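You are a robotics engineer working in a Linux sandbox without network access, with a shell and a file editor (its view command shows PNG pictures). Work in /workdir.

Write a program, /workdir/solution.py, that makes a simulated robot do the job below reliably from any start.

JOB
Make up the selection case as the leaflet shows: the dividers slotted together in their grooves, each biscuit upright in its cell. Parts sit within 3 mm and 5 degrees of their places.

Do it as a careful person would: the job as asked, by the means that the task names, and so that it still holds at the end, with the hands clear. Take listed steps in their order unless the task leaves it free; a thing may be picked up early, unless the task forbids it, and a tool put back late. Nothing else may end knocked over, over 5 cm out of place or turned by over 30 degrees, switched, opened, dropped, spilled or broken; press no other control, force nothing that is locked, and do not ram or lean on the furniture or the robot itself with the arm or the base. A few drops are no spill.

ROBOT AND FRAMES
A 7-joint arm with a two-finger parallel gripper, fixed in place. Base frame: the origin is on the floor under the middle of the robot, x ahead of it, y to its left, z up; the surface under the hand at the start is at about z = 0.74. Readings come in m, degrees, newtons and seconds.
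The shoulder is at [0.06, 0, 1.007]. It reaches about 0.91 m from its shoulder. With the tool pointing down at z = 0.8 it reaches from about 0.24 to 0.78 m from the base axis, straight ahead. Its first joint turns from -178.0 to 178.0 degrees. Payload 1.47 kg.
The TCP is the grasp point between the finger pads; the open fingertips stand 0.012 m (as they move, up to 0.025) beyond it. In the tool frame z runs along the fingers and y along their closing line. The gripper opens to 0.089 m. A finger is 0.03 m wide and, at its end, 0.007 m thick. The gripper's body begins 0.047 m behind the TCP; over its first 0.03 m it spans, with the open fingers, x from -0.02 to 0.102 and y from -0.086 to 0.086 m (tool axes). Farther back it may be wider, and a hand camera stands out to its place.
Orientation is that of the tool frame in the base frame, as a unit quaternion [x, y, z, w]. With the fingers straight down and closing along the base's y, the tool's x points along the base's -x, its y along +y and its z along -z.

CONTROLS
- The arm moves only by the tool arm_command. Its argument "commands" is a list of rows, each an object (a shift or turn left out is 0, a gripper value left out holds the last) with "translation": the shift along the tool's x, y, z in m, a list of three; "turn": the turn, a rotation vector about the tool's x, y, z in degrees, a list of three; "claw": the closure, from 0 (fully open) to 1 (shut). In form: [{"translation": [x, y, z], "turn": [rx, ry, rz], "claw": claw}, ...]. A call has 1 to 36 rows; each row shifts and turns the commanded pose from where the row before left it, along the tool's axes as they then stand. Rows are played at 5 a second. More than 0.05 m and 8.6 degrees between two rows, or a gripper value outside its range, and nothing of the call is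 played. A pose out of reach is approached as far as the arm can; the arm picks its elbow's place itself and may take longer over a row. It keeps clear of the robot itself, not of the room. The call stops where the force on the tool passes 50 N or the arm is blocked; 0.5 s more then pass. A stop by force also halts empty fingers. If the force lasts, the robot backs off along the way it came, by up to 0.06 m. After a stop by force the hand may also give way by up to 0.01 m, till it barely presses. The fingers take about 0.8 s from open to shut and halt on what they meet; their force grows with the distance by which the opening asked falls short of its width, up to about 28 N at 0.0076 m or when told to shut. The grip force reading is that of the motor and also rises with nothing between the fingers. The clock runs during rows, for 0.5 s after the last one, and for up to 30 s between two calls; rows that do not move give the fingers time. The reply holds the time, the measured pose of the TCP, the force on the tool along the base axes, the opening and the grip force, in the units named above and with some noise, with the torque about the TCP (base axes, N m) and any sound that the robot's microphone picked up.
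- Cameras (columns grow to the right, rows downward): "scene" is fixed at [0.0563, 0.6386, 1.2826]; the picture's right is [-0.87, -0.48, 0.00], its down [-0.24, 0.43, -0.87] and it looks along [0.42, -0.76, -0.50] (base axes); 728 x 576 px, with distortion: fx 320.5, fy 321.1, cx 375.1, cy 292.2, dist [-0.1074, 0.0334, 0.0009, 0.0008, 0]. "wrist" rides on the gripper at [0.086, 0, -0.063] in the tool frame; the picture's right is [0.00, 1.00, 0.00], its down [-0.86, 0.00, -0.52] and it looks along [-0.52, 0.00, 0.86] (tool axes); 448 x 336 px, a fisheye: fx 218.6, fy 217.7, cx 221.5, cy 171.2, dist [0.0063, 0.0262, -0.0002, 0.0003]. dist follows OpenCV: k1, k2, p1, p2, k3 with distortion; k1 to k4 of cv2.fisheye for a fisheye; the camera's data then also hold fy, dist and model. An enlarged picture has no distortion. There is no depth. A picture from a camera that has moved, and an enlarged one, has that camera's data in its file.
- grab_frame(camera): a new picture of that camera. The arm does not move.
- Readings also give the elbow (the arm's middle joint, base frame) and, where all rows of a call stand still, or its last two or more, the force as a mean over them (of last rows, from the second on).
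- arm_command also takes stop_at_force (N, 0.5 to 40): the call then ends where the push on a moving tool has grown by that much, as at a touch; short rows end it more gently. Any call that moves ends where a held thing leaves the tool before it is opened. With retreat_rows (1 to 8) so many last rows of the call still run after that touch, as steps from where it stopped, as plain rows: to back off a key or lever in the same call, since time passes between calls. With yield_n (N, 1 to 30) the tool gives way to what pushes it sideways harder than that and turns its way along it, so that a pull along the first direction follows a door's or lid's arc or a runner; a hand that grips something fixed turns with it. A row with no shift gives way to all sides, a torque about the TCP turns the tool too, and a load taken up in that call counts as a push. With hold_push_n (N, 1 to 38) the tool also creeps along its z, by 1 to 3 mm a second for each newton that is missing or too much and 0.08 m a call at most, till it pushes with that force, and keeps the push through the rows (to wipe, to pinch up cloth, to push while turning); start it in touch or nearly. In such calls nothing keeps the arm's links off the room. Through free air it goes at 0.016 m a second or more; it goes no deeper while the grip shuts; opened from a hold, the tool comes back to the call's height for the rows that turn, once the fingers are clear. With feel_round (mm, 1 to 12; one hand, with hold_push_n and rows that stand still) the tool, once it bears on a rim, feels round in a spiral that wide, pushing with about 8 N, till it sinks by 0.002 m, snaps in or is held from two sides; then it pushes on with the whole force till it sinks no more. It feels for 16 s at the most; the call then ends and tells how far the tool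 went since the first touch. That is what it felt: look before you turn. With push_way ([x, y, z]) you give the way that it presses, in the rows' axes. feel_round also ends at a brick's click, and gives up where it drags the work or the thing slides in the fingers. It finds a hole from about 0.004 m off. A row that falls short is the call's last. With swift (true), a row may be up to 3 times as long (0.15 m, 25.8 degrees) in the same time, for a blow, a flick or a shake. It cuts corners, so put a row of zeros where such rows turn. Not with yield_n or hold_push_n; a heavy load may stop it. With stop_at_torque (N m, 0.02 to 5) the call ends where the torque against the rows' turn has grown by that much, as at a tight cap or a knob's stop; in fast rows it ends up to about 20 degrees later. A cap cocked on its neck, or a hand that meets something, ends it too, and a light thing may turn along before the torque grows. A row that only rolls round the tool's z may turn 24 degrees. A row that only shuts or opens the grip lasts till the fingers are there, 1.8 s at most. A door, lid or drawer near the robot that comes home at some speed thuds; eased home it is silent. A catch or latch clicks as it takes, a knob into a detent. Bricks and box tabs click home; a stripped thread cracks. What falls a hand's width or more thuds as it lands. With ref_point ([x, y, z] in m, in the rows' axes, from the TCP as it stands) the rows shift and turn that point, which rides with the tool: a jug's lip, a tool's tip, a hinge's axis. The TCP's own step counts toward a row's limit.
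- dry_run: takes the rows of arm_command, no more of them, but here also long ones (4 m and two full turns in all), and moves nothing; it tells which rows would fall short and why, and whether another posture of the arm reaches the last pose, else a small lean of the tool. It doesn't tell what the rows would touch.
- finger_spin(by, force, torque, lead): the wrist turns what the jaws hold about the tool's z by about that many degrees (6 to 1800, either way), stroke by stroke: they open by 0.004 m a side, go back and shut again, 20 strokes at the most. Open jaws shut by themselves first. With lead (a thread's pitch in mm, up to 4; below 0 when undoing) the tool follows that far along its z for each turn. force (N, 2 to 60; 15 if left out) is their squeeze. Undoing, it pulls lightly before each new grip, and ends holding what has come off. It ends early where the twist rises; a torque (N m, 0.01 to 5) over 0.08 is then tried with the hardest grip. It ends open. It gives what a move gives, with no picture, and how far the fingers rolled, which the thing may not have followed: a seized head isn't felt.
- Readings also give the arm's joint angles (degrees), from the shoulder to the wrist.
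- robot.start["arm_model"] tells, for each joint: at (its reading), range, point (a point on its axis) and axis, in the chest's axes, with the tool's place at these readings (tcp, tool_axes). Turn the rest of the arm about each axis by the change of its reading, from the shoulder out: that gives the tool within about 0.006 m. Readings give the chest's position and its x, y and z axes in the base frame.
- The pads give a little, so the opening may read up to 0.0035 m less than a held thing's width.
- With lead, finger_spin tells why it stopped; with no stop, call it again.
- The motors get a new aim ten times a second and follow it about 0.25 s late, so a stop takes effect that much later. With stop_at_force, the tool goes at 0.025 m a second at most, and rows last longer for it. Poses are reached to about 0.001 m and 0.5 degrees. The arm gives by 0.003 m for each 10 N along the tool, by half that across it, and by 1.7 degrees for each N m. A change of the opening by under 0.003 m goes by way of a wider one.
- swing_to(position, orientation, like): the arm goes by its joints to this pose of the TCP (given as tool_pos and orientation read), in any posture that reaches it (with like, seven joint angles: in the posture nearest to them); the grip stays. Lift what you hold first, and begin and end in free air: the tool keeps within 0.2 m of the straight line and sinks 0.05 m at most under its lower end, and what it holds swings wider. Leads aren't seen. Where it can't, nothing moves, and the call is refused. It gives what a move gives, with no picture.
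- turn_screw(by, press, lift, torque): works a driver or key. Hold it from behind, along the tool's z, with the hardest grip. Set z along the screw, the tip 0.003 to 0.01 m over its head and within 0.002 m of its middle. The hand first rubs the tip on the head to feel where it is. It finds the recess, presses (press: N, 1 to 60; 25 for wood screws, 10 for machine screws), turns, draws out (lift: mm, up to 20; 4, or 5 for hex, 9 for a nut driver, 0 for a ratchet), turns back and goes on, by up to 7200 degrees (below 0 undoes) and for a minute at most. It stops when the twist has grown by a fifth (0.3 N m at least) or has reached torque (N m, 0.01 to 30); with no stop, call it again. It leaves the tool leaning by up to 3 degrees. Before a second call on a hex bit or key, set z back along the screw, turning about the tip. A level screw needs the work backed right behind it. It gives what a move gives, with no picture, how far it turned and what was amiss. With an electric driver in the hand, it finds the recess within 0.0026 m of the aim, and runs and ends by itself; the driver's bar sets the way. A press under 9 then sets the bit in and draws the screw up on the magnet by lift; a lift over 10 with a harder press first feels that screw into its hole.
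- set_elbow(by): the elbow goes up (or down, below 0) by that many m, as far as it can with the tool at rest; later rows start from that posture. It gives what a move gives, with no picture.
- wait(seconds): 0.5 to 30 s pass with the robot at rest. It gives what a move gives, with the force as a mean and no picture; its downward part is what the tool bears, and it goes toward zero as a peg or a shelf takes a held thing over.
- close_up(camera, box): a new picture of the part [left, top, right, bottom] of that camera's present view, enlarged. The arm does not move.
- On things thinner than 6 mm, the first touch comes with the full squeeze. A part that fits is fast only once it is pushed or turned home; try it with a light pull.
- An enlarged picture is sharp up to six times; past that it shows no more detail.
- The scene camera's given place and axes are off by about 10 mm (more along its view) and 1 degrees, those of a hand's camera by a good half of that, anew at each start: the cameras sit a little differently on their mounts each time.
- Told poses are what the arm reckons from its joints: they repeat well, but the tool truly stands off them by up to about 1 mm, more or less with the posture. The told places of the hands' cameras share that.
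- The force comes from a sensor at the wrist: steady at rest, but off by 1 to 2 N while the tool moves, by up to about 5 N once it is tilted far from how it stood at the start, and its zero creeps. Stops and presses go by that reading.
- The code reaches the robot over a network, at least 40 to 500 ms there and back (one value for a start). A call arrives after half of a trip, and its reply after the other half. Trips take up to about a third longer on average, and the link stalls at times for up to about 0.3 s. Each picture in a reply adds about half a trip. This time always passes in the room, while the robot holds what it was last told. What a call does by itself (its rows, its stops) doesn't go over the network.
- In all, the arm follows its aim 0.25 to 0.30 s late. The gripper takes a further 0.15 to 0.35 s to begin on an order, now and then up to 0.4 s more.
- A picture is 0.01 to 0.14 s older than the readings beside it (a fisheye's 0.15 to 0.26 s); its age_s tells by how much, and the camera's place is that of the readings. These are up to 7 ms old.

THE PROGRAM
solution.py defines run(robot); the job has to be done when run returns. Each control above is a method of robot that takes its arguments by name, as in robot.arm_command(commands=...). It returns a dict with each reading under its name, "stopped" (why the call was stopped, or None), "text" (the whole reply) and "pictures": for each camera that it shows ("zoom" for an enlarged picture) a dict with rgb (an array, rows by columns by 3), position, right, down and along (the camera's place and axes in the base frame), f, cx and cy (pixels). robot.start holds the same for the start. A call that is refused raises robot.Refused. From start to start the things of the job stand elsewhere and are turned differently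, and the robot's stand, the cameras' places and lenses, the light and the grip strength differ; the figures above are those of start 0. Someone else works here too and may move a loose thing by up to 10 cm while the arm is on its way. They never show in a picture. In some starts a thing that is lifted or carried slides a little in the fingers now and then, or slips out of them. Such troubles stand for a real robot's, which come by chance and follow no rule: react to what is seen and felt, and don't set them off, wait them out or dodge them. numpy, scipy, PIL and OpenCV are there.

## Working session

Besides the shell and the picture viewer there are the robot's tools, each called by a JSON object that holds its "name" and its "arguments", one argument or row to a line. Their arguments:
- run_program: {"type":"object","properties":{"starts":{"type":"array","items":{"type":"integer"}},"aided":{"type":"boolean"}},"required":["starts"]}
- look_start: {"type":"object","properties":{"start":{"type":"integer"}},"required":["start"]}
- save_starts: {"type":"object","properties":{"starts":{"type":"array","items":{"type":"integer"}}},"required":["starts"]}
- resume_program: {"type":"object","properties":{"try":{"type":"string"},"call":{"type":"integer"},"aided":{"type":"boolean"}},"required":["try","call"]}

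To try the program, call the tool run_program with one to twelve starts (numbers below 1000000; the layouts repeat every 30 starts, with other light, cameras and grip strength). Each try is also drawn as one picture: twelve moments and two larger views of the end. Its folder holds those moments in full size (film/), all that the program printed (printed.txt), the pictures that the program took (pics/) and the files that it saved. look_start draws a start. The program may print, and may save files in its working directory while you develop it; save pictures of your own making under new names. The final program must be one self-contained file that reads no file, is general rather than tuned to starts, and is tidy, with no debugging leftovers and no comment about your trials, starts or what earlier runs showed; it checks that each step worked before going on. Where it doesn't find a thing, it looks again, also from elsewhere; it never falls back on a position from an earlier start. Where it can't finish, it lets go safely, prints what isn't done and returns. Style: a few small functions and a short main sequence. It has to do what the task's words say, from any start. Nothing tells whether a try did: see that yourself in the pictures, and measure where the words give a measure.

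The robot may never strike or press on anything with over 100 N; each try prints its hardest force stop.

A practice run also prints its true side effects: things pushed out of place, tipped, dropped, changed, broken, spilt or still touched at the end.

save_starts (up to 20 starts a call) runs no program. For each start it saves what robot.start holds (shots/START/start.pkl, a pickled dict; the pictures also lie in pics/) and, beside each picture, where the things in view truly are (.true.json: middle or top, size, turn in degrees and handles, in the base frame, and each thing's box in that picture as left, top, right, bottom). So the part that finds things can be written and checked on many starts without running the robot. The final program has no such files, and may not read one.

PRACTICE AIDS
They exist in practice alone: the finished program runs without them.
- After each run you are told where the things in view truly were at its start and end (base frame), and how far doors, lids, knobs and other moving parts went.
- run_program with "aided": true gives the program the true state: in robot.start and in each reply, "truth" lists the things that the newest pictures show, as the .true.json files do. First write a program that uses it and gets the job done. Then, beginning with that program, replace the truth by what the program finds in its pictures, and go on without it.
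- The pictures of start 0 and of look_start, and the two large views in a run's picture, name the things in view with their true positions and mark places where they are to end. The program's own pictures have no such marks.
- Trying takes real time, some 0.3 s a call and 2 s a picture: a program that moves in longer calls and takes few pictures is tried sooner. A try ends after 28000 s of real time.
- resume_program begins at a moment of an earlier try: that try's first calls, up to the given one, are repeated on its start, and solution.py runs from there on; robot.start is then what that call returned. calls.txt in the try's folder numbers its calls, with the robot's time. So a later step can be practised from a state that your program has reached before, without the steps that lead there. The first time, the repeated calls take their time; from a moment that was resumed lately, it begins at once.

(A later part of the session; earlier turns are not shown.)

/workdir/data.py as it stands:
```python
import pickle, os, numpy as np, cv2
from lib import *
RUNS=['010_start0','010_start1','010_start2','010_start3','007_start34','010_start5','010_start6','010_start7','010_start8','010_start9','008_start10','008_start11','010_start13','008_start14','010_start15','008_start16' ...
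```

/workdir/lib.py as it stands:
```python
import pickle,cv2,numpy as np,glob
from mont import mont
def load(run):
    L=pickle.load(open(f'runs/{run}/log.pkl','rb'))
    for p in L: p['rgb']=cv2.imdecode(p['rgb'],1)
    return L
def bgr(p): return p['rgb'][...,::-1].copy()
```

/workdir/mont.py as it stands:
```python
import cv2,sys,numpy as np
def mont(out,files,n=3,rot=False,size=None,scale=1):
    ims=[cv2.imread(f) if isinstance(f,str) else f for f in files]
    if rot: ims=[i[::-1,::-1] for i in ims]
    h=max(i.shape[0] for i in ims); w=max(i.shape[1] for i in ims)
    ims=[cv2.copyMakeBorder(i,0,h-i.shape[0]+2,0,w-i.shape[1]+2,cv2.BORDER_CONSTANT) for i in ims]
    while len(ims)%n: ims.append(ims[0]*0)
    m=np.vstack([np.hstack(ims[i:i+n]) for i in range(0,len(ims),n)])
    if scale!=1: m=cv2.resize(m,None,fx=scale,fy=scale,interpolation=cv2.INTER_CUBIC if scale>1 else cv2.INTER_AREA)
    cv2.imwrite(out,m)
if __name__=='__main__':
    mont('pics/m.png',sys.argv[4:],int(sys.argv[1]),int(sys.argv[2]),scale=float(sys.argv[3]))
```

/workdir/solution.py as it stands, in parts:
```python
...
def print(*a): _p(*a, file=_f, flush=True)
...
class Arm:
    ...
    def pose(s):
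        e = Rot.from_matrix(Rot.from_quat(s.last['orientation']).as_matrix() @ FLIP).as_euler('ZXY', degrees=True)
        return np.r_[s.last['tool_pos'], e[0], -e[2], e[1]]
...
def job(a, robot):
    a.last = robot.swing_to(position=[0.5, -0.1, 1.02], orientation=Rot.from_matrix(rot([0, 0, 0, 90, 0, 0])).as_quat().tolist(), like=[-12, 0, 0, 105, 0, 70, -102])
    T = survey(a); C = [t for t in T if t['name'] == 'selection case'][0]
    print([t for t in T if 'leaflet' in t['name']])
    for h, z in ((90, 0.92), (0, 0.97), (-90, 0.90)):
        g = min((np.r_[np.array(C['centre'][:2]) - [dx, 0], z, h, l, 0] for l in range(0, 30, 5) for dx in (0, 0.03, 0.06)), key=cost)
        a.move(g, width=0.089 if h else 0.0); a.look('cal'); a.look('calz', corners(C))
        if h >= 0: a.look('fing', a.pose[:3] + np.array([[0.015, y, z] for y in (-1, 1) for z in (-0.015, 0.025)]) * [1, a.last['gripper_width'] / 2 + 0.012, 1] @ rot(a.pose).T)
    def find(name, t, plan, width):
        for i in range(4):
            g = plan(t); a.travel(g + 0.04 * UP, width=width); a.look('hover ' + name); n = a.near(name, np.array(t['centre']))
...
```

View /workdir/pics/m.png

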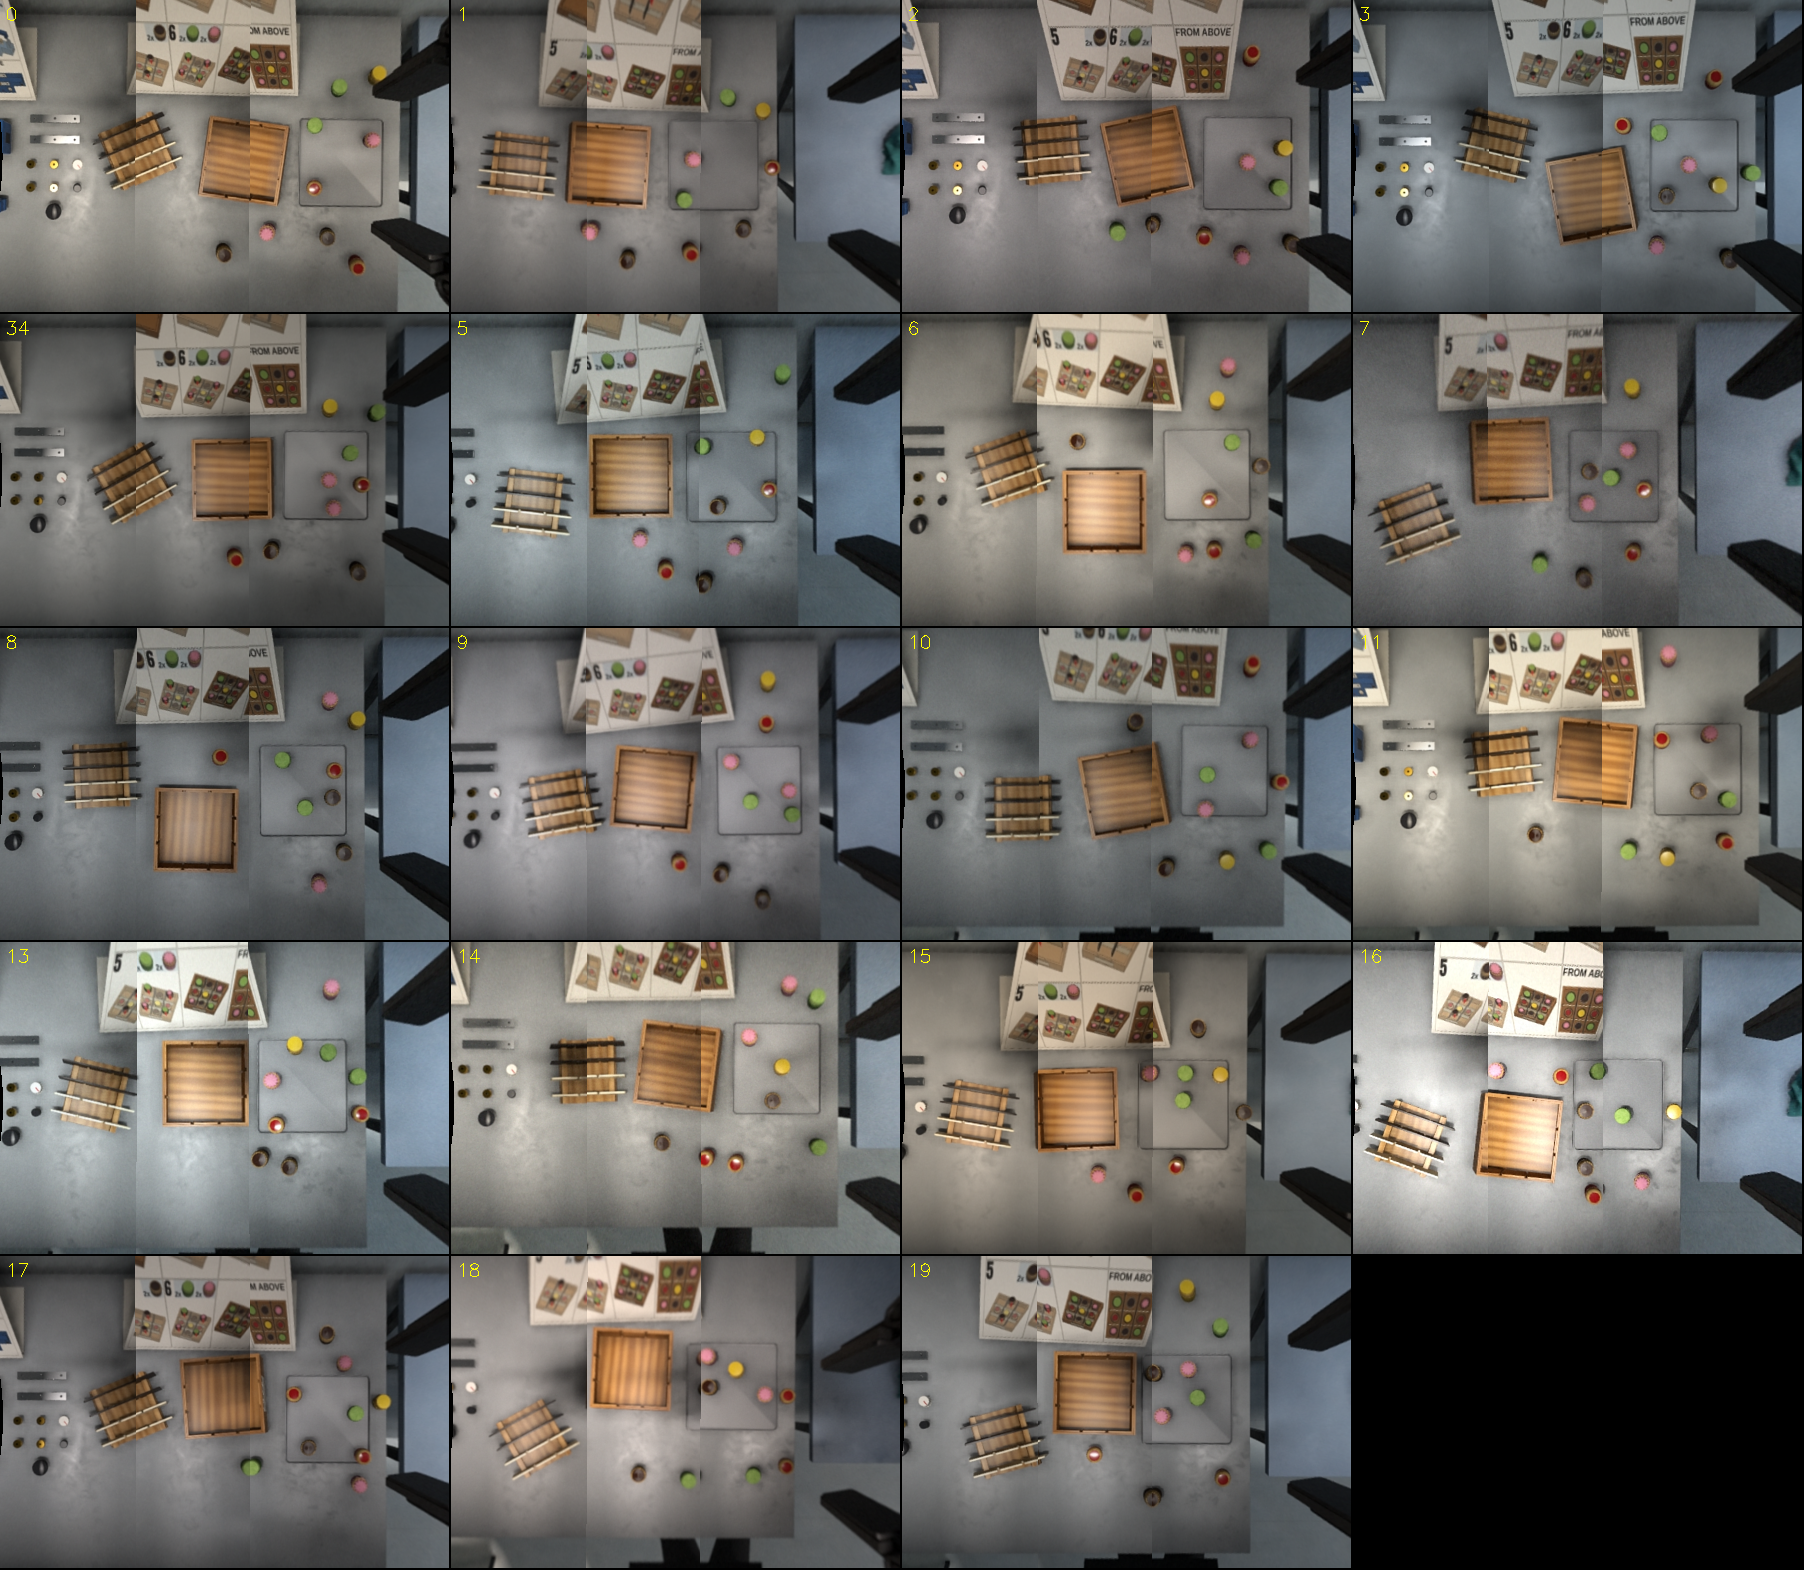

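```bash
cd /workdir && rm pics/m.png; python3 - <<'E'
from data import *
L=load('010_start7')
def f(t,k=0): return bgr([p for p in L if p['tag']==t][:k+1][-1])
mont('pics/m.png',[f('calz',0),f('calz',1),f('calz',2),f('fing',0),f('fing',1),f('hover cream divider'),f('hoverz cream divider'),f('carry cream divider'),f('carryz cream divider'),f('hoverz black divider'),f('carryz black divider',1),f('hover chocolate cup'),f('hoverz chocolate cup'),f('carry chocolate cup'),f('carryz chocolate cup'),f('hoverz iced gem'),f('carry iced gem',1),f('carryz iced gem'),f('end'),f('endz')],5,scale=0.8)
E
```

```text
(no output)
```

View /workdir/pics/m.png

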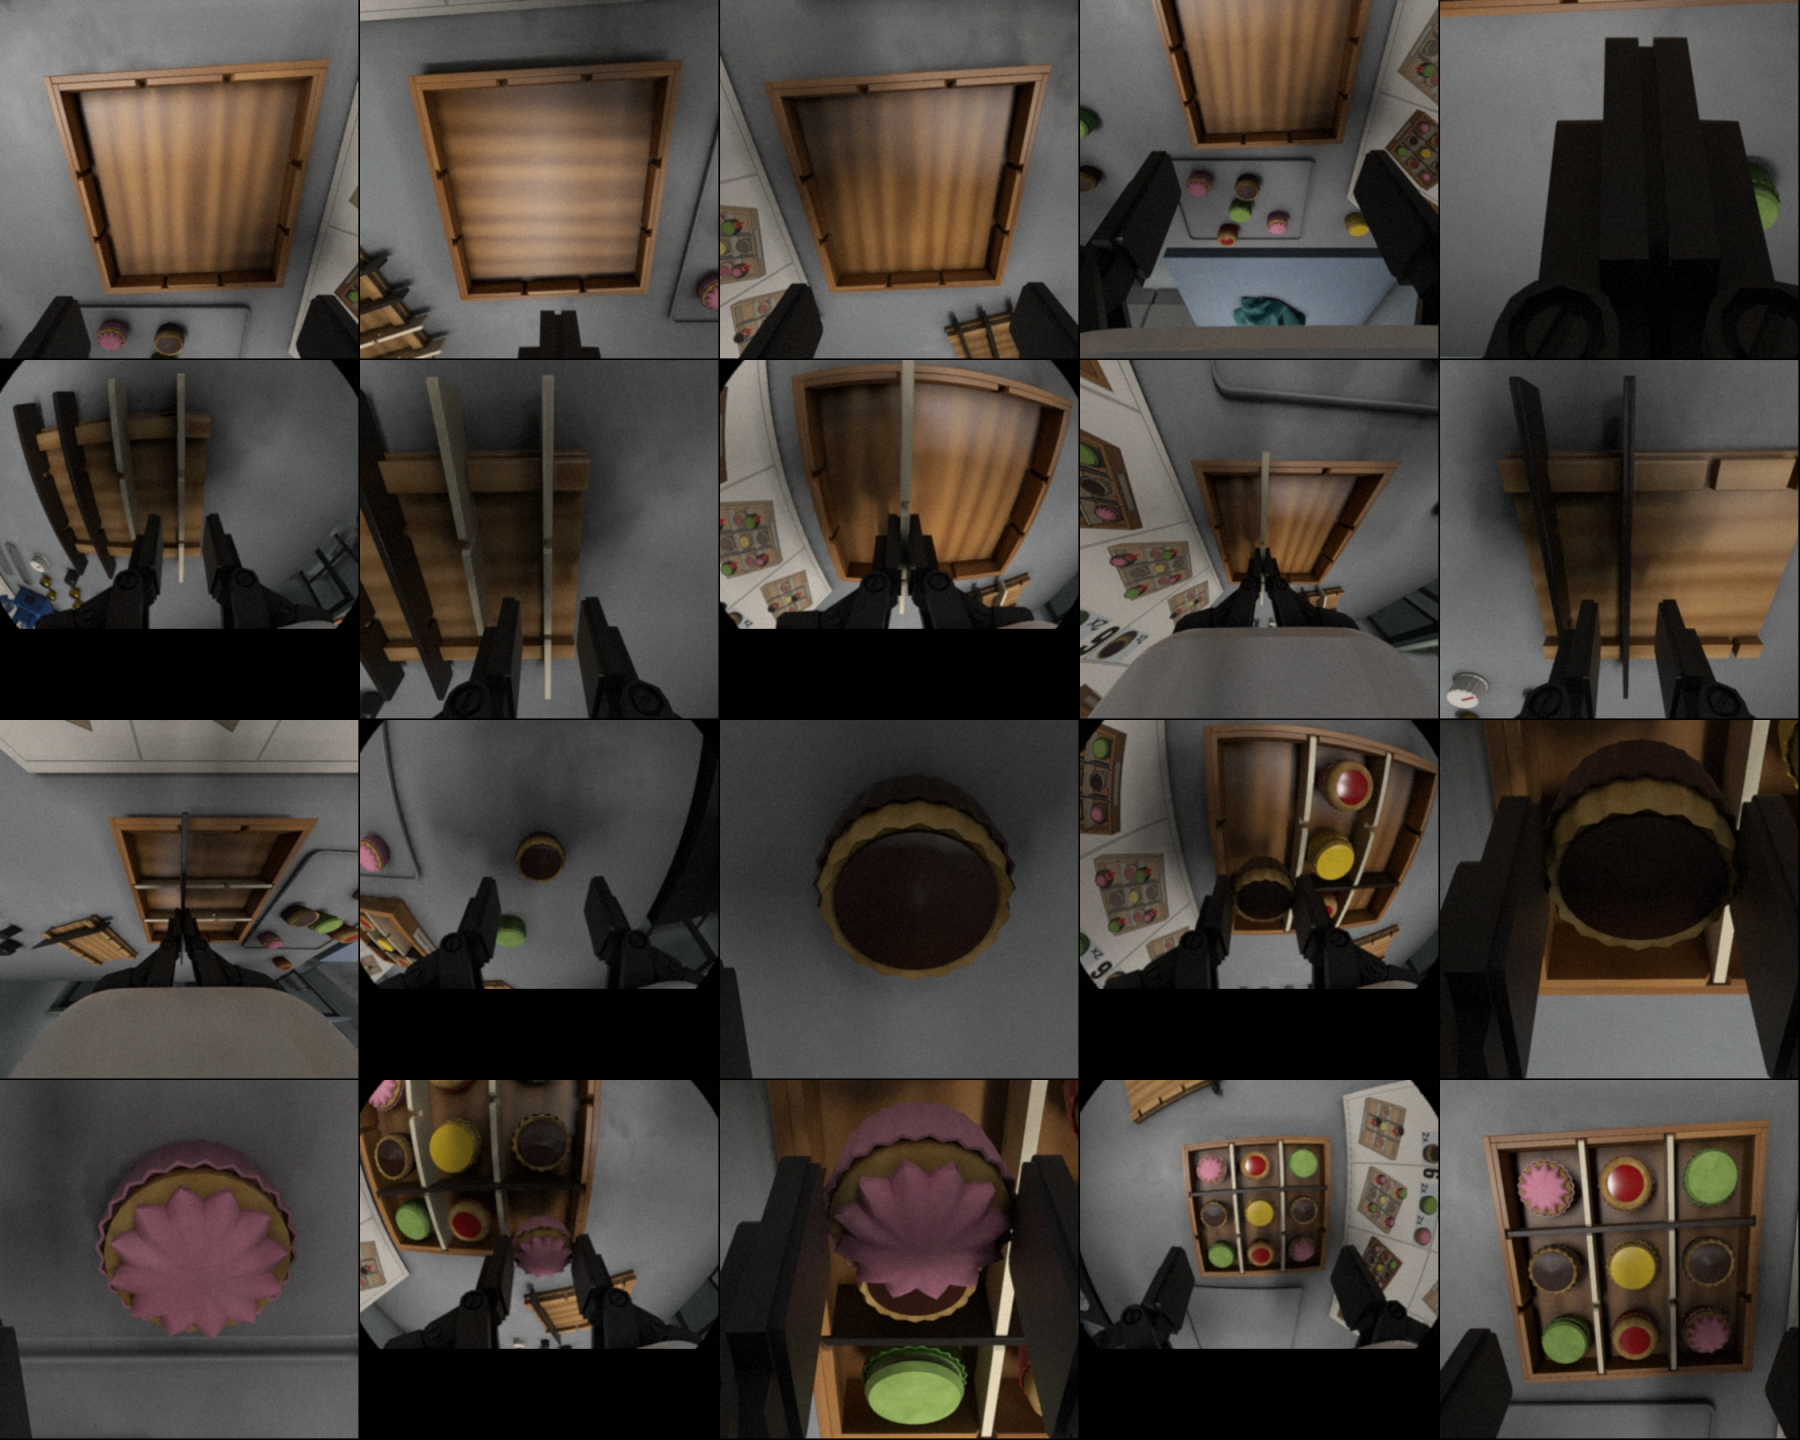

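```bash
cd /workdir
cat > p1_core.py <<'E'
"""Makes up the selection case: two cream dividers, two black ones across them, then nine biscuits.

A hand pose is (x, y, z, heading, lean, roll): the TCP, the bearing of the camera's side of the hand, the
tilt of the fingers toward that bearing and their tilt across it. The place of a thing is (x, y, z, yaw),
with z at its foot. Lengths are in metres, angles in degrees.
"""
import itertools

import cv2
import numpy as np
from scipy import ndimage
from scipy.optimize import least_squares
from scipy.spatial.transform import Rotation

TABLE = 0.74
CASE_HALF, CASE_HEIGHT, CASE_FLOOR, PITCH = 0.1, 0.03, TABLE + 0.006, 0.062
DIVIDER_LENGTH, DIVIDER_THICK, DIVIDER_HEIGHT, RACK_FLOOR = 0.189, 0.004, 0.024, TABLE + 0.008
OPEN = 0.089
SHOULDER = np.array([0.06, 0.0, 1.007])
FINGERS_DOWN = np.diag([1.0, -1.0, -1.0])
Z = np.array([0.0, 0.0, 1.0])


# ---------------------------------------------------------------- geometry

def wrap(angle, period=360):
    return (angle + period / 2) % period - period / 2


def bearing(angle):
    """The level unit vector at this angle from the base's x."""
    angle = np.radians(angle)
    return np.stack([np.cos(angle), np.sin(angle), np.zeros_like(angle)], -1)


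def apart(a, b):
    return np.hypot(a[..., 0] - b[..., 0], a[..., 1] - b[..., 1])


def grid(*ranges):
    return np.stack(np.meshgrid(*ranges, indexing='ij'), -1).astype(float)


def axes(pose):
    """The tool's axes, as columns, for one hand pose or many."""
    angles = np.asarray(pose)[..., [3, 5, 4]] * [1, 1, -1]
    return Rotation.from_euler('ZXY', angles, degrees=True).as_matrix() @ FINGERS_DOWN


def shifted(pose, shift):
    return np.concatenate([pose[..., :3] + shift, pose[..., 3:]], -1)


def fingertip(opening):
    """How far the fingertips stand beyond the TCP; they swing on links."""
    return np.sqrt(0.055 ** 2 - (opening / 2 - 0.009) ** 2) - 0.03


# ---------------------------------------------------------------- pictures

class View:
    """A picture of the wrist camera, read at points of the room."""

    def __init__(self, picture, pose, opening, mount, tint):
        self.picture, self.pose, self.opening = picture, pose, opening
        self.rgb = (picture['rgb'] / tint).astype(np.float32)
        self.remount(mount)

    def remount(self, mount):
        """Corrects the told camera by a shift, a turn and two terms of its lens."""
        told = np.stack([self.picture[key] for key in ('right', 'down', 'along')], 1)
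        self.eye = self.picture['position'] + told @ mount[:3]
        self.axes = told @ Rotation.from_rotvec(mount[3:6]).as_matrix()
        self.lens = np.r_[1, self.picture['dist']] + np.r_[mount[6:], 0, 0, 0]

    def pixels(self, points):
        rays = (points - self.eye) @ self.axes
        off_axis = np.hypot(rays[..., :1], rays[..., 1:2]) + 1e-12
        angle = np.arctan2(off_axis, rays[..., 2:])
        flat = rays[..., :2] / off_axis * angle * np.polyval(self.lens[::-1], angle ** 2)
        return flat * [self.picture['f'], self.picture['fy']] + [self.picture['cx'], self.picture['cy']]

    def colours(self, points):
        where = np.moveaxis(self.pixels(points), -1, 0)[::-1]
        return np.stack([ndimage.map_coordinates(self.rgb[..., k], where, order=1, mode='nearest')
                         for k in range(3)], -1)

    def shows(self, points):
        """Which of the points are in the picture and not behind the hand."""
        half = np.array(self.rgb.shape[1::-1]) / 2
        offset = self.pixels(points) - half
        shown = (np.abs(offset) < half - 3).all(-1) & (np.linalg.norm(offset, axis=-1) < 1.04 * half[0])
        tool = axes(self.pose)
        eye, rays = (self.eye - self.pose[:3]) @ tool, (points - self.eye) @ tool
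        for face in (0.016, 0.0, -0.016):
            hit = eye + rays * ((face - eye[0]) / np.minimum(rays[..., :1], -1e-6))
            up, out = fingertip(self.opening) - hit[..., 2], np.abs(hit[..., 1]) - self.opening / 2
            spread = np.interp(up, [0, 0.03, 0.06], [0.01, 0.02, 0.06])
            shown &= (up < 0.06) & ~((up > -0.003) & (out > -0.003) & (out < spread))
        return shown
E
cat > t_cal.py <<'E'
from p1_core import *
from data import *
import sys
np.set_printoptions(suppress=True, linewidth=200, precision=2)
def warmth(c): return np.clip((c[...,0]-c[...,2])/(c[...,0]+c[...,2]+20),0,1)
def lin(c): return (c[...,0]-c[...,2])/200
def case_outline(place, eye, n=24):
    out=bearing(place[3]+np.repeat([0,90,180,270],n)); along=np.cross(Z,out)
    P=place[:3]+CASE_HALF*out+np.tile(np.linspace(-.094,.094,n),4)[:,None]*along
    top=((eye-P)*out).sum(-1)<0
    return P+CASE_HEIGHT*top[:,None]*Z,out,top
def edges(v,P,N,reach,F):
    s=np.linspace(-1,1,41)*(reach+0.002); Q=P[:,None]+s[:,None]*N[:,None]
    g=-ndimage.gaussian_filter1d(F(v.colours(Q)),max(1,0.0006/(s[1]-s[0])),axis=1,order=1,mode='nearest')/(s[1]-s[0])*1e-3
    k=g.argmax(1); return s[k], v.shows(P)&(g.max(1)>0.015)
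def cal(views,place,F,mount=np.zeros(8),free=True,reaches=(0.015,0.006,0.002,0.001)):
    x=np.r_[place[[0,1,3]],mount]
    for reach in reaches:
        obs=[]
        for v in views:
            v.remount(x[3:]); pl=np.r_[x[:2],TABLE,x[2]]; P,N,top=case_outline(pl,v.eye); s,ok=edges(v,P,N,reach,F)
            if free: ok&=top
            P,N,s=P[ok],N[ok],s[ok]; t=v.pixels(P+1e-3*np.cross(Z,N))-v.pixels(P); t/=np.linalg.norm(t,axis=1)[:,None]
            R=Rotation.from_euler('z',x[2],degrees=True)
            obs.append(((P-pl[:3])@R.as_matrix(),v.pixels(P+s[:,None]*N),t[:,::-1]*[1,-1]))
        def res(y):
            y=np.r_[y,x[len(y):]]; R=Rotation.from_euler('z',y[2],degrees=True).as_matrix(); o=[]
            for v,(L,e,n) in zip(views,obs):
                v.remount(y[3:]); o.append(((v.pixels(L@R.T+np.r_[y[:2],TABLE])-e)*n).sum(1))
            return np.r_[np.concatenate(o),y[3:]*PRI]
        r=least_squares(res,x if free else x[:3],loss='soft_l1',f_scale=0.3,x_scale='jac'); x[:len(r.x)]=r.x
    return x,np.median(np.abs(r.fun)),len(r.fun)
PRI=np.r_[[50]*3,[20]*3,30,60]
def tint(S):
    c=np.concatenate([p['rgb'][20:200,60:330].reshape(-1,3) for p in S])+1.; return np.median(c/c[:,1:2],0)
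if __name__=='__main__':
  M={}
  for r in RUNS:
    L=load(r); T=tint(L[:3]); V=lambda p:View(p,p['pose'],p['width'],np.zeros(8),T)
    tr=lambda p:[np.r_[t['centre'][:2],TABLE,t['yaw']] for t in p['truth'] if t['name']=='selection case'][0]
    for F in (lin,warmth):
        x,e,n=cal([V(p) for p in L if p['tag'] in('cal','survey')],tr(L[1]),F)
        v=V(L[0]); v.remount(x[3:]); R=axes(v.pose)
        E=np.array([(cal([V(p)],tr(p),F,x[3:],False,(0.004,0.002,0.001))[0][:3]-tr(p)[[0,1,3]])*[1e3,1e3,1] for p in L if p['tag'].startswith('carry ')])
        print(r[9:],F.__name__[:3],(x[:3]-tr(L[1])[[0,1,3]])*[1e3,1e3,1],x[3:6]*1e3,np.degrees(x[6:9]),x[9:]*100,round(e,2),n,'|',E.mean(0),E.std(0))
        if F is lin: M[r]=(x[3:],T)
  pickle.dump(M,open('mounts.pkl','wb'))
E
time python3 t_cal.py
```

```text
0 lin [0.57 0.39 0.2 ] [-1.14  3.85 -7.67] [-0.47  0.17 -0.64] [-0.09  0.01] 0.14 430 | [0.51 0.77 0.2 ] [0.28 0.32 0.09]
0 war [5.9  2.67 0.32] [-6.36 19.13 -6.85] [ 2.63  1.35 -0.73] [-5.29  8.48] 0.51 389 | [1.37 3.   0.47] [3.99 3.26 1.35]
1 lin [-0.36  0.45  0.35] [ 3.78  2.55 -0.58] [-0.35  0.09  0.25] [-0.04  0.11] 0.15 439 | [-0.37  0.43  0.22] [0.32 0.28 0.13]
1 war [4.57 0.55 0.22] [ 3.74 12.26  3.64] [0.73 0.06 0.37] [-5.73  2.6 ] 0.38 417 | [0.82 3.38 0.12] [3.4  2.48 0.3 ]
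2 lin [ 0.02  0.   -0.48] [ 0.26 -2.94  9.95] [ 0.12  0.14 -0.1 ] [0.03 0.19] 0.15 457 | [ 0.34  0.4  -0.11] [0.2  0.38 0.17]
2 war [ 4.59  1.66 -0.36] [ 3.17  4.72 10.34] [ 0.89 -0.27 -0.37] [-4.43  3.86] 0.43 453 | [0.49 2.59 0.34] [2.84 2.07 1.23]
3 lin [ 0.59  0.89 -0.44] [ 4.92  4.48 10.56] [-0.28  0.03  0.06] [0.08 0.  ] 0.13 441 | [-0.03  0.8  -0.29] [0.4  0.32 0.12]
3 war [5.31 2.75 0.12] [ 0.62 13.92 16.22] [0.8  1.36 0.01] [-6.24  2.46] 0.45 423 | [0.41 3.86 0.49] [3.5  3.14 0.24]
34 lin [-0.66  0.33  0.29] [-8.   -0.82 -5.99] [ 0.29  0.49 -0.31] [-0.19  0.06] 0.14 486 | [-0.58  0.73  0.29] [0.43 0.47 0.12]
34 war [4.07 1.24 0.2 ] [-8.37  6.89 -3.56] [ 0.87  0.57 -0.31] [-5.07  1.97] 0.34 446 | [0.46 3.6  0.2 ] [3.37 2.3  0.28]
5 lin [-0.36  0.74  0.47] [-4.58 -0.1   1.78] [-0.07  0.6   0.19] [0.02 0.18] 0.16 463 | [-0.18  0.86  0.23] [0.38 0.38 0.15]
5 war [4.78 1.41 0.46] [-5.12 11.22  8.43] [1.55 0.74 0.25] [-6.7   3.25] 0.5 442 | [0.12 4.55 0.26] [3.58 3.04 0.26]
6 lin [ 0.04  0.77 -0.23] [-3.36  0.52  2.82] [ 0.21 -0.53  0.4 ] [0.08 0.06] 0.17 442 | [ 0.    0.95 -0.21] [0.22 0.39 0.07]
6 war [5.6  1.78 0.12] [-15.36  11.58  19.23] [2.13 1.92 1.47] [-10.14   3.2 ] 0.64 416 | [ 1.11  1.38 -0.03] [4.88 4.76 0.5 ]
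7 lin [ 0.35  0.9  -0.26] [-4.38  8.4   9.63] [0.26 0.36 0.35] [ 0.16 -0.32] 0.24 438 | [ 0.47  0.56 -0.18] [0.38 0.37 0.15]
7 war [ 0.46  0.71 -0.22] [-4.5   8.46 10.39] [0.26 0.4  0.3 ] [-0.48  0.58] 0.31 438 | [ 0.6   0.71 -0.21] [0.46 0.44 0.2 ]
8 lin [ 0.6   1.11 -0.36] [0.53 1.26 4.63] [-0.33 -0.26  0.2 ] [ 0.   -0.41] 0.17 411 | [ 0.94  0.83 -0.11] [0.34 0.29 0.21]
8 war [5.85 2.29 0.12] [-12.41  12.24  20.12] [1.53 2.49 1.27] [-9.18  1.52] 0.6 417 | [ 2.94 -3.52  0.4 ] [13.95  3.98  0.69]
9 lin [ 0.37 -0.25  0.26] [-0.43 -3.14 -6.33] [ 0.35 -0.43  0.7 ] [-0.45  0.42] 0.18 467 | [0.05 0.55 0.19] [0.31 0.48 0.17]
9 war [5.42 0.21 0.56] [ -4.13   5.95 -14.69] [0.98 0.33 0.51] [-0.95  0.37] 0.58 454 | [-0.3   2.79  0.73] [2.78 2.62 0.43]
10 lin [-0.31 -0.83 -0.11] [-1.86  1.48  4.11] [-0.56  0.14 -0.56] [ 0.39 -0.01] 0.21 480 | [ 0.17 -1.02 -0.1 ] [0.35 0.45 0.09]
10 war [4.3  3.47 0.25] [-3.82  7.73  4.7 ] [ 0.01  0.68 -0.58] [-4.1   1.15] 0.47 444 | [ 0.52 -0.68  0.07] [2.62 2.65 0.36]
11 lin [ 0.15  0.19 -0.15] [-2.58 -2.17  6.22] [-0.11 -0.3   0.1 ] [-0.02  0.12] 0.19 469 | [ 0.3   1.23 -0.04] [0.35 0.55 0.1 ]
11 war [5.11 0.67 0.19] [-5.69  5.56 -0.1 ] [0.42 0.33 0.07] [-1.04  0.99] 0.45 428 | [1.64 2.95 0.27] [2.37 2.38 0.41]
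13 lin [ 0.18 -0.67  0.18] [-3.06  3.62 13.96] [0.09 0.76 0.36] [0.16 0.32] 0.17 469 | [ 0.54 -0.14  0.13] [0.24 0.32 0.15]
13 war [ 4.63 -0.16  0.9 ] [-4.76 13.13  8.51] [ 0.9   1.36 -0.04] [ 0.1  -1.04] 0.6 443 | [0.46 1.85 0.72] [2.5  2.87 0.53]
14 lin [-0.31  0.46  0.44] [ 2.04 -6.35  4.91] [-0.43  0.82 -0.31] [ 0.27 -0.08] 0.18 418 | [-0.57  0.45  0.42] [0.31 0.61 0.11]
14 war [4.52 0.29 0.3 ] [4.2  1.95 2.32] [ 0.28  0.26 -0.44] [-2.36  1.05] 0.38 405 | [0.23 3.05 0.28] [2.66 2.79 0.22]
15 lin [-0.86 -0.33  0.15] [ 3.16 -0.17 -2.84] [-0.94 -0.62 -0.37] [ 0.16 -0.03] 0.14 461 | [-0.67  0.31  0.15] [0.25 0.35 0.11]
15 war [4.17 0.41 0.15] [ 2.17 10.79  3.49] [ 0.5  -0.35 -0.26] [-6.26  2.42] 0.37 441 | [0.   3.86 0.19] [3.47 2.66 0.27]
16 lin [ 0.08 -0.77  0.35] [ 2.75 -2.67  2.43] [-0.25 -0.5  -0.69] [-0.38  0.26] 0.15 444 | [-0.12 -0.26  0.24] [0.35 0.49 0.22]
16 war [ 4.89 -0.45  0.41] [-5.31  5.76  8.45] [0.74 1.12 0.11] [-6.42  1.97] 0.4 428 | [-1.73  2.52  0.3 ] [2.41 2.92 0.57]
17 lin [-0.24 -1.92  0.53] [ -2.97  -3.34 -11.72] [ 0.04  0.44 -0.09] [-0.36  0.27] 0.19 476 | [-0.27 -2.2   0.24] [0.63 0.4  0.13]
17 war [ 4.58 -0.61  0.84] [-17.58   6.48 -20.74] [1.15 3.43 0.81] [-2.03  7.32] 0.74 425 | [-0.15 -4.17  0.57] [1.7  2.42 0.85]
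18 lin [-0.64 -0.22  0.16] [ 9.97  5.07 -8.82] [-0.53  0.63 -0.4 ] [ 0.02 -0.34] 0.2 356 | [-0.42 -0.83  0.25] [1.04 0.87 0.7 ]
18 war [-0.59 -0.26  0.03] [10.97  5.51 -7.5 ] [-0.47  0.42 -0.37] [-0.52 -0.29] 0.28 356 | [ 0.05 -1.05  0.09] [0.86 0.93 0.62]
19 lin [ 0.81 -0.38  0.07] [-2.65 -1.79 -2.1 ] [0.2  0.26 0.08] [-0.05  0.14] 0.13 454 | [0.73 0.46 0.03] [0.3  1.39 0.14]
19 war [5.43 0.08 0.9 ] [ -8.81   5.76 -12.97] [ 0.63  1.69 -0.15] [1.15 0.29] 0.64 438 | [0.01 1.47 0.95] [2.81 2.76 0.54]
real	0m17.986s
user	0m18.002s
sys	0m0.107s
```

```bash
cd /workdir && cat > t_fing.py <<'E'
import t_cal
from t_cal import *
t_cal.PRI[6:]=1e5
M={};o=[]
for r in RUNS:
    L=load(r); T=tint(L[:3]); V=lambda p,m=np.zeros(8):View(p,p['pose'],p['width'],m,T)
    tr=lambda p:[np.r_[t['centre'][:2],TABLE,t['yaw']] for t in p['truth'] if t['name']=='selection case'][0]
    x,e,n=cal([V(p) for p in L if p['tag'] in('cal','survey')],tr(L[1]),lin); M[r]=(x[3:9],T)
    x2,e2,n=cal([V(p) for p in L if p['tag'] in('cal',)],tr(L[1]),lin)
    out=[]
    for m in (x[3:],x2[3:]):
        v=V([p for p in L if p['tag']=='cal'][1],m); R=axes(v.pose)
        ys=np.arange(-15,15.01,.1); zs=np.arange(5,35,.1); G=grid([15.],ys,zs)[0]*1e-3; im=v.colours(v.pose[:3]+G@R.T).mean(-1)
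        a=np.gradient(ndimage.gaussian_filter1d(im[:,(zs>13)&(zs<21)].mean(1),3)); b=np.gradient(ndimage.gaussian_filter1d(im[(abs(abs(ys)-3.5)<1.2)].mean(0),3))
        out+=[(ys[a.argmax()]+ys[a.argmin()])/2,ys[a.argmax()]-ys[a.argmin()],zs[b.argmax()]]
    print(r,np.array(out),round(e,2),round(e2,2),x[3:6]*1e3,x2[3:6]*1e3,np.degrees([x[8],x2[8]]),T); o.append(out)
print(np.mean(o,0),np.std(o,0))
pickle.dump(M,open('mounts.pkl','wb'))
F={r:[p for p in load(r) if p.get('model')=='fisheye'] for r in RUNS}
pickle.dump(F,open('fish.pkl','wb'))
for r in RUNS:
    print(r,sorted({(t['foot_top_z'][0],t['tilt']) for p in F[r][:3] for t in p['truth'] if t['size'][0]<0.05 and t['centre'][1]<0.4}))
E
time python3 t_fing.py; ls -la fish.pkl
```

```text
010_start0 [-0.75 12.3  23.3  -0.55 12.3  23.4 ] 0.15 0.14 [-1.13  3.84 -7.89] [ 0.17  3.74 -7.9 ] [-0.65  0.11] [1.03 1.   0.94]
010_start1 [-0.1 12.  21.2 -0.5 12.  21.5] 0.16 0.14 [ 3.77  2.57 -0.6 ] [ 3.19  2.21 -0.63] [0.25 0.33] [1.03 1.   0.97]
010_start2 [ 0.25 12.3  22.3   0.15 12.3  22.8 ] 0.16 0.13 [ 0.27 -2.9  10.19] [-0.08 -3.5  10.12] [-0.1  -0.21] [1.04 1.   0.99]
010_start3 [-0.6  12.2  21.2  -0.75 12.3  21.5 ] 0.13 0.12 [ 4.81  4.53 10.76] [ 5.33  4.23 10.75] [0.05 0.73] [0.95 1.   1.03]
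007_start34 [-0.9 12.  20.8 -0.8 12.  21. ] 0.14 0.13 [-7.87 -0.9  -6.46] [-7.24 -1.14 -6.48] [-0.32  0.  ] [1.01 1.   0.97]
010_start5 [-0.75 12.1  22.3  -0.3  12.2  22.5 ] 0.15 0.15 [-4.65 -0.1   1.99] [-3.1  -0.38  1.93] [0.19 0.87] [0.94 1.   1.02]
010_start6 [-0.4 11.8 21.  -0.9 11.8 21.6] 0.17 0.15 [-3.5   0.51  3.06] [-4.93 -0.05  3.02] [ 0.4  -0.12] [1.04 1.   0.93]
010_start7 [-0.   12.   21.5  -0.15 12.1  21.8 ] 0.25 0.22 [-4.32  8.44  9.76] [-4.84  8.13  9.77] [0.36 0.09] [1.01 1.   0.99]
010_start8 [-0.1 12.4 23.5 -1.1 12.4 23.9] 0.18 0.2 [0.83 1.28 4.27] [-0.9   0.95  4.28] [0.17 0.08] [0.97 1.   1.01]
010_start9 [ 0.05 11.7  19.9   0.35 11.7  20.3 ] 0.17 0.17 [-0.49 -3.17 -7.26] [-0.7  -3.66 -7.22] [0.71 0.19] [1.01 1.   1.01]
008_start10 [ 0.65 11.9  21.9   0.85 11.9  22.  ] 0.22 0.18 [-2.01  1.77  5.16] [0.19 1.71 5.17] [-0.57  0.99] [0.97 1.   1.  ]
008_start11 [-0.  12.  20.9  1.1 12.  21.6] 0.19 0.14 [-2.61 -2.15  6.29] [-1.29 -3.07  6.14] [ 0.11 -0.27] [1.03 1.   0.93]
010_start13 [-0.45 12.1  22.3  -0.3  12.2  23.  ] 0.16 0.15 [-2.93  3.88 14.69] [-2.91  3.1  14.55] [0.35 0.17] [0.96 1.   1.01]
008_start14 [-3.65 20.1  21.1  -2.5  18.8  21.5 ] 0.18 0.19 [ 2.35 -6.19  5.54] [ 4.45 -6.66  5.51] [-0.29  0.75] [1.02 1.   0.95]
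010_start15 [-0.25 11.9  21.2  -0.35 11.9  21.4 ] 0.14 0.13 [ 3.14 -0.19 -2.44] [ 2.09 -0.33 -2.48] [-0.38 -0.97] [1.06 1.   0.92]
008_start16 [ 0.65 12.1  21.    0.4  12.2  21.4 ] 0.15 0.13 [ 2.97 -2.65  1.64] [ 3.01 -3.23  1.63] [-0.7  -0.35] [1.01 1.   0.98]
010_start17 [ 0.65 11.9  19.8   1.5  12.   20.6 ] 0.18 0.13 [ -3.08  -3.46 -12.54] [ -0.75  -4.52 -12.58] [-0.09  0.55] [1.01 1.   1.  ]
008_start18 [ 0.4 11.8 20.5 -0.4 11.8 20.8] 0.21 0.15 [ 9.76  5.15 -9.11] [ 6.97  4.65 -9.3 ] [-0.42 -1.44] [1.05 1.   0.97]
008_start19 [-0.5 12.2 21.8  0.1 12.2 22. ] 0.14 0.12 [-2.64 -1.76 -2.14] [-1.58 -1.94 -2.15] [0.08 0.08] [1. 1. 1.]
[-0.31 12.46 21.45 -0.22 12.43 21.82] [0.92 1.81 0.96 0.86 1.51 0.92]
010_start0 [(0.74, 0), (0.744, 0)]
010_start1 [(0.74, 0), (0.744, 0)]
010_start2 [(0.74, 0), (0.744, 0)]
010_start3 [(0.74, 0), (0.744, 0)]
007_start34 [(0.74, 0), (0.744, 0)]
010_start5 [(0.74, 0), (0.744, 0)]
010_start6 [(0.74, 0), (0.744, 0)]
010_start7 [(0.74, 0), (0.744, 0)]
010_start8 [(0.74, 0), (0.744, 0)]
010_start9 [(0.74, 0), (0.744, 0)]
008_start10 [(0.74, 0), (0.744, 0)]
008_start11 [(0.74, 0), (0.744, 0)]
010_start13 [(0.74, 0), (0.744, 0)]
008_start14 [(0.74, 0), (0.744, 0)]
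010_start15 [(0.74, 0), (0.744, 0)]
008_start16 [(0.74, 0), (0.744, 0)]
010_start17 [(0.74, 0), (0.744, 0)]
008_start18 [(0.74, 0), (0.744, 0)]
008_start19 [(0.74, 0), (0.744, 0)]
-rw-r--r-- 1 agent agent 301850036 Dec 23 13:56 fish.pkl
real	0m14.682s
user	0m13.937s
sys	0m0.890s
```

```bash
cd /workdir && python3 - <<'E'
import re
s=open('p1_core.py').read()
s=s.replace('''by a shift, a turn and two terms of its lens."""''','''by a shift and a turn in its own axes."""''').replace("mount[3:6]","mount[3:]").replace("        self.lens = np.r_[1, self.picture['dist']] + np.r_[mount[6:], 0, 0, 0]\n","").replace("np.polyval(self.lens[::-1], angle ** 2)","np.polyval([*self.picture['dist'][::-1], 1], angle ** 2)")
open('p1_core.py','w').write(s)
E
cat > dev.py <<'E'
import pickle,numpy as np,cv2,sys,time
from mont import mont
np.set_printoptions(suppress=True, linewidth=220, precision=2)
for f in ('p1_core.py','p2_see.py','p3_plan.py'):
    try: exec(compile(open(f).read(),f,'exec'))
    except FileNotFoundError: pass
def data():
    F=pickle.load(open('fish.pkl','rb')); M=pickle.load(open('mounts.pkl','rb'))
    for r in F:
        for p in F[r]: p['mount'],p['tint']=M[r]; p['run']=r[9:]
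    return F
def V(p,cal=True): return View(p,p['pose'],p['width'],p['mount']*cal,p['tint'])
def place(t): return np.r_[t['centre'][:2],t['foot_top_z'][0],t['yaw']]
def true(p,name,near=None):
    near=p['pose'] if near is None else near
    return min((place(t) for t in p['truth'] if t['name']==name),key=lambda q:apart(q,near))
E
rm pics/m.png; python3 - <<'E'
from dev import *
F=data(); o=[]
K=['lemon round','jam drop','chocolate cup','pistachio macaron','iced gem']
for k in K:
    A=[]
    for r in F:
        for p in F[r]:
            if p['tag']=='hover '+k and abs(p['pose'][4])<1:
                v=V(p); c=true(p,k)
                if apart(c,p['pose'])>0.003: continue
                h=bearing(p['pose'][3]); s=np.linspace(.035,-.035,350); G=grid(s,s); P=c[:3]+0.0165*Z+G[...,:1]*h+G[...,1:]*np.cross(Z,h)
                im=v.colours(P); A.append(im/np.median(im[:,:20])*100); e=v.eye-c[:3]; e=np.array([e@h,0,e[2]])
    im=np.clip(np.mean(A,0),0,255).astype('uint8')[...,::-1].copy(); a=im.copy(); e=np.array([.086,0,.1425])
    for z,rr in ((0,17.5),(16.5,20.3),(23,19.3),(27,16)):
        Q=rr*1e-3*bearing(np.arange(0,360,6.))+z*1e-3*Z; Q=e+(Q-e)*((0.0165-e[2])/(Q[:,2:]-e[2]))
        for q in Q: cv2.circle(a,(int(175-q[1]*5000),int(175-q[0]*5000)),1,(255,255,0),-1)
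    o.append(np.vstack([im,a]))
mont('pics/m.png',o,5)
E
```

```text
(no output)
```

View /workdir/pics/m.png

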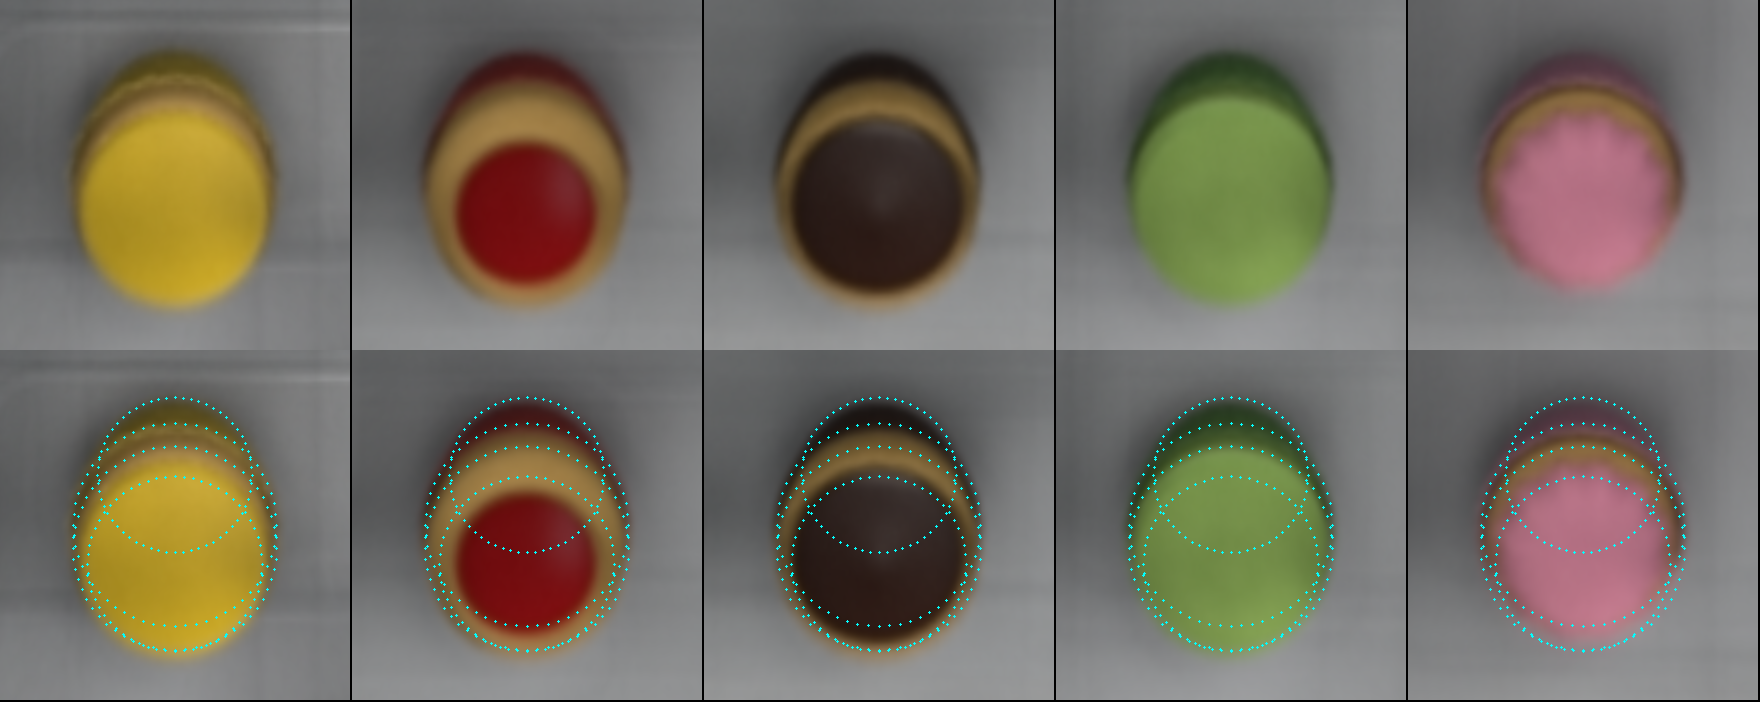

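```bash
cd /workdir && python3 - <<'E'
from dev import *
F=data()
for r in F:
    last=None;s=''
    for p in F[r]:
        if p['tag'].startswith('carry '):
            k=p['tag'][6:]; tip=p['pose'][:3]+axes(p['pose'])[:,2]*(0.0237 if 'div' not in k else 0.016 if p['pose'][4]>2 else 0.012)
            t=min((t for t in p['truth'] if t['name']==k),key=lambda t:np.linalg.norm(t['centre']-tip)); d=(t['centre']-tip)*1e3
            dx=d@bearing(p['pose'][3]); dz=d[2]+(6 if 'div' in k else 2)
            if abs(dx)>1.6 or abs(dz)>1.8 or t['tilt']>1: s+=' %s(%.1f %.1f t%d l%d)'%(k[:5],dx,dz,t['tilt'],round(p['pose'][4]))
    print(r[9:],s)
E
```

```text
0 
1 
2 
3  cream(1.2 -3.0 t0 l0)
34  cream(-0.2 -3.0 t1 l0) cream(-0.8 -3.6 t0 l0) black(-0.3 -4.4 t1 l0) black(-0.3 -4.1 t0 l0) lemon(-1.3 4.6 t0 l5) jam d(1.0 5.3 t0 l0) jam d(0.5 4.8 t0 l0) choco(0.5 4.4 t0 l0) choco(0.9 4.6 t1 l0) pista(-0.9 4.2 t0 l0) pista(-1.6 4.1 t3 l10) iced (-0.3 5.4 t0 l0) iced (0.4 4.7 t0 l0)
5 
6  black(-0.4 -0.6 t2 l5) iced (-0.9 3.5 t10 l0)
7  jam d(1.2 -1.0 t4 l0)
8  jam d(-1.1 -0.9 t2 l0) choco(-1.1 -2.9 t0 l0)
9  cream(1.1 -1.8 t0 l0) black(1.0 -3.5 t0 l0) lemon(0.9 -0.7 t2 l0)
10  cream(0.0 -4.2 t0 l0) cream(-0.2 -4.7 t0 l0) black(-0.5 -4.5 t0 l0) black(0.6 -4.0 t0 l0) lemon(-0.3 -2.7 t0 l0) jam d(-1.0 -3.2 t0 l0) jam d(-0.7 -2.5 t0 l0) choco(-0.4 -2.5 t0 l0) choco(0.6 -2.1 t0 l0) pista(-0.7 -3.0 t0 l0) pista(-0.5 -3.1 t0 l0) iced (-1.4 -2.1 t0 l0) iced (-1.1 -2.3 t0 l0)
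11  cream(0.2 -4.9 t0 l0) cream(-0.6 -3.9 t0 l0) black(-0.8 -4.4 t0 l0) lemon(-0.4 -3.2 t1 l0) jam d(0.0 -5.7 t0 l0) jam d(-0.6 -2.5 t0 l0) choco(-0.3 -3.7 t0 l0) choco(0.4 -2.1 t0 l0) pista(0.6 -2.3 t0 l0) pista(0.5 -1.8 t0 l0) iced (-0.8 -3.5 t0 l0) iced (0.9 -5.6 t0 l0)
13 
14  cream(0.3 -4.6 t1 l0) cream(-0.8 -3.6 t0 l0) black(1.9 -2.5 t8 l20) black(2.5 -2.5 t8 l20) lemon(-0.9 -3.0 t0 l0) jam d(0.4 -2.5 t1 l0) choco(0.4 -3.3 t0 l0) choco(-0.2 -2.5 t1 l0) pista(-0.5 -3.0 t0 l0) iced (-0.9 3.1 t18 l0) iced (-0.1 -2.1 t0 l0)
15  cream(-1.6 -0.1 t0 l0)
16  cream(0.5 -5.1 t0 l0) black(0.1 -4.2 t0 l0) black(-0.7 -4.8 t0 l0) lemon(0.7 -2.8 t0 l0) jam d(0.1 -2.1 t0 l0) jam d(-0.6 -2.9 t0 l0) choco(0.3 -7.3 t0 l0) pista(0.2 -2.3 t0 l0) pista(0.8 -2.7 t1 l0) iced (0.0 -3.0 t1 l0) iced (0.7 -3.4 t1 l0)
17  lemon(2.4 0.2 t0 l0) jam d(1.8 0.5 t0 l0) jam d(1.6 -0.5 t0 l0) choco(2.0 -0.4 t0 l15) pista(1.8 1.1 t0 l0)
18  cream(0.4 -3.5 t0 l0) cream(-1.1 -3.3 t0 l0) black(0.5 -3.8 t0 l0) black(-0.8 0.9 t11 l4) lemon(1.3 -3.4 t0 l0) jam d(1.2 -2.4 t0 l0) choco(-0.6 -2.2 t0 l5) choco(0.3 -3.0 t0 l0) pista(0.4 -2.3 t0 l0) pista(0.2 -2.6 t1 l10) iced (1.2 -3.5 t0 l0)
19  cream(-0.2 -4.6 t0 l0) cream(-0.4 -4.9 t0 l0) black(-0.6 -3.6 t0 l0) black(0.7 -4.7 t0 l0) lemon(0.6 -2.0 t1 l0) jam d(-0.1 -1.8 t1 l0) jam d(1.2 -2.7 t0 l0) choco(-1.2 -2.4 t0 l0) pista(0.2 -2.3 t0 l0) iced (-0.2 -2.3 t1 l0)
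```

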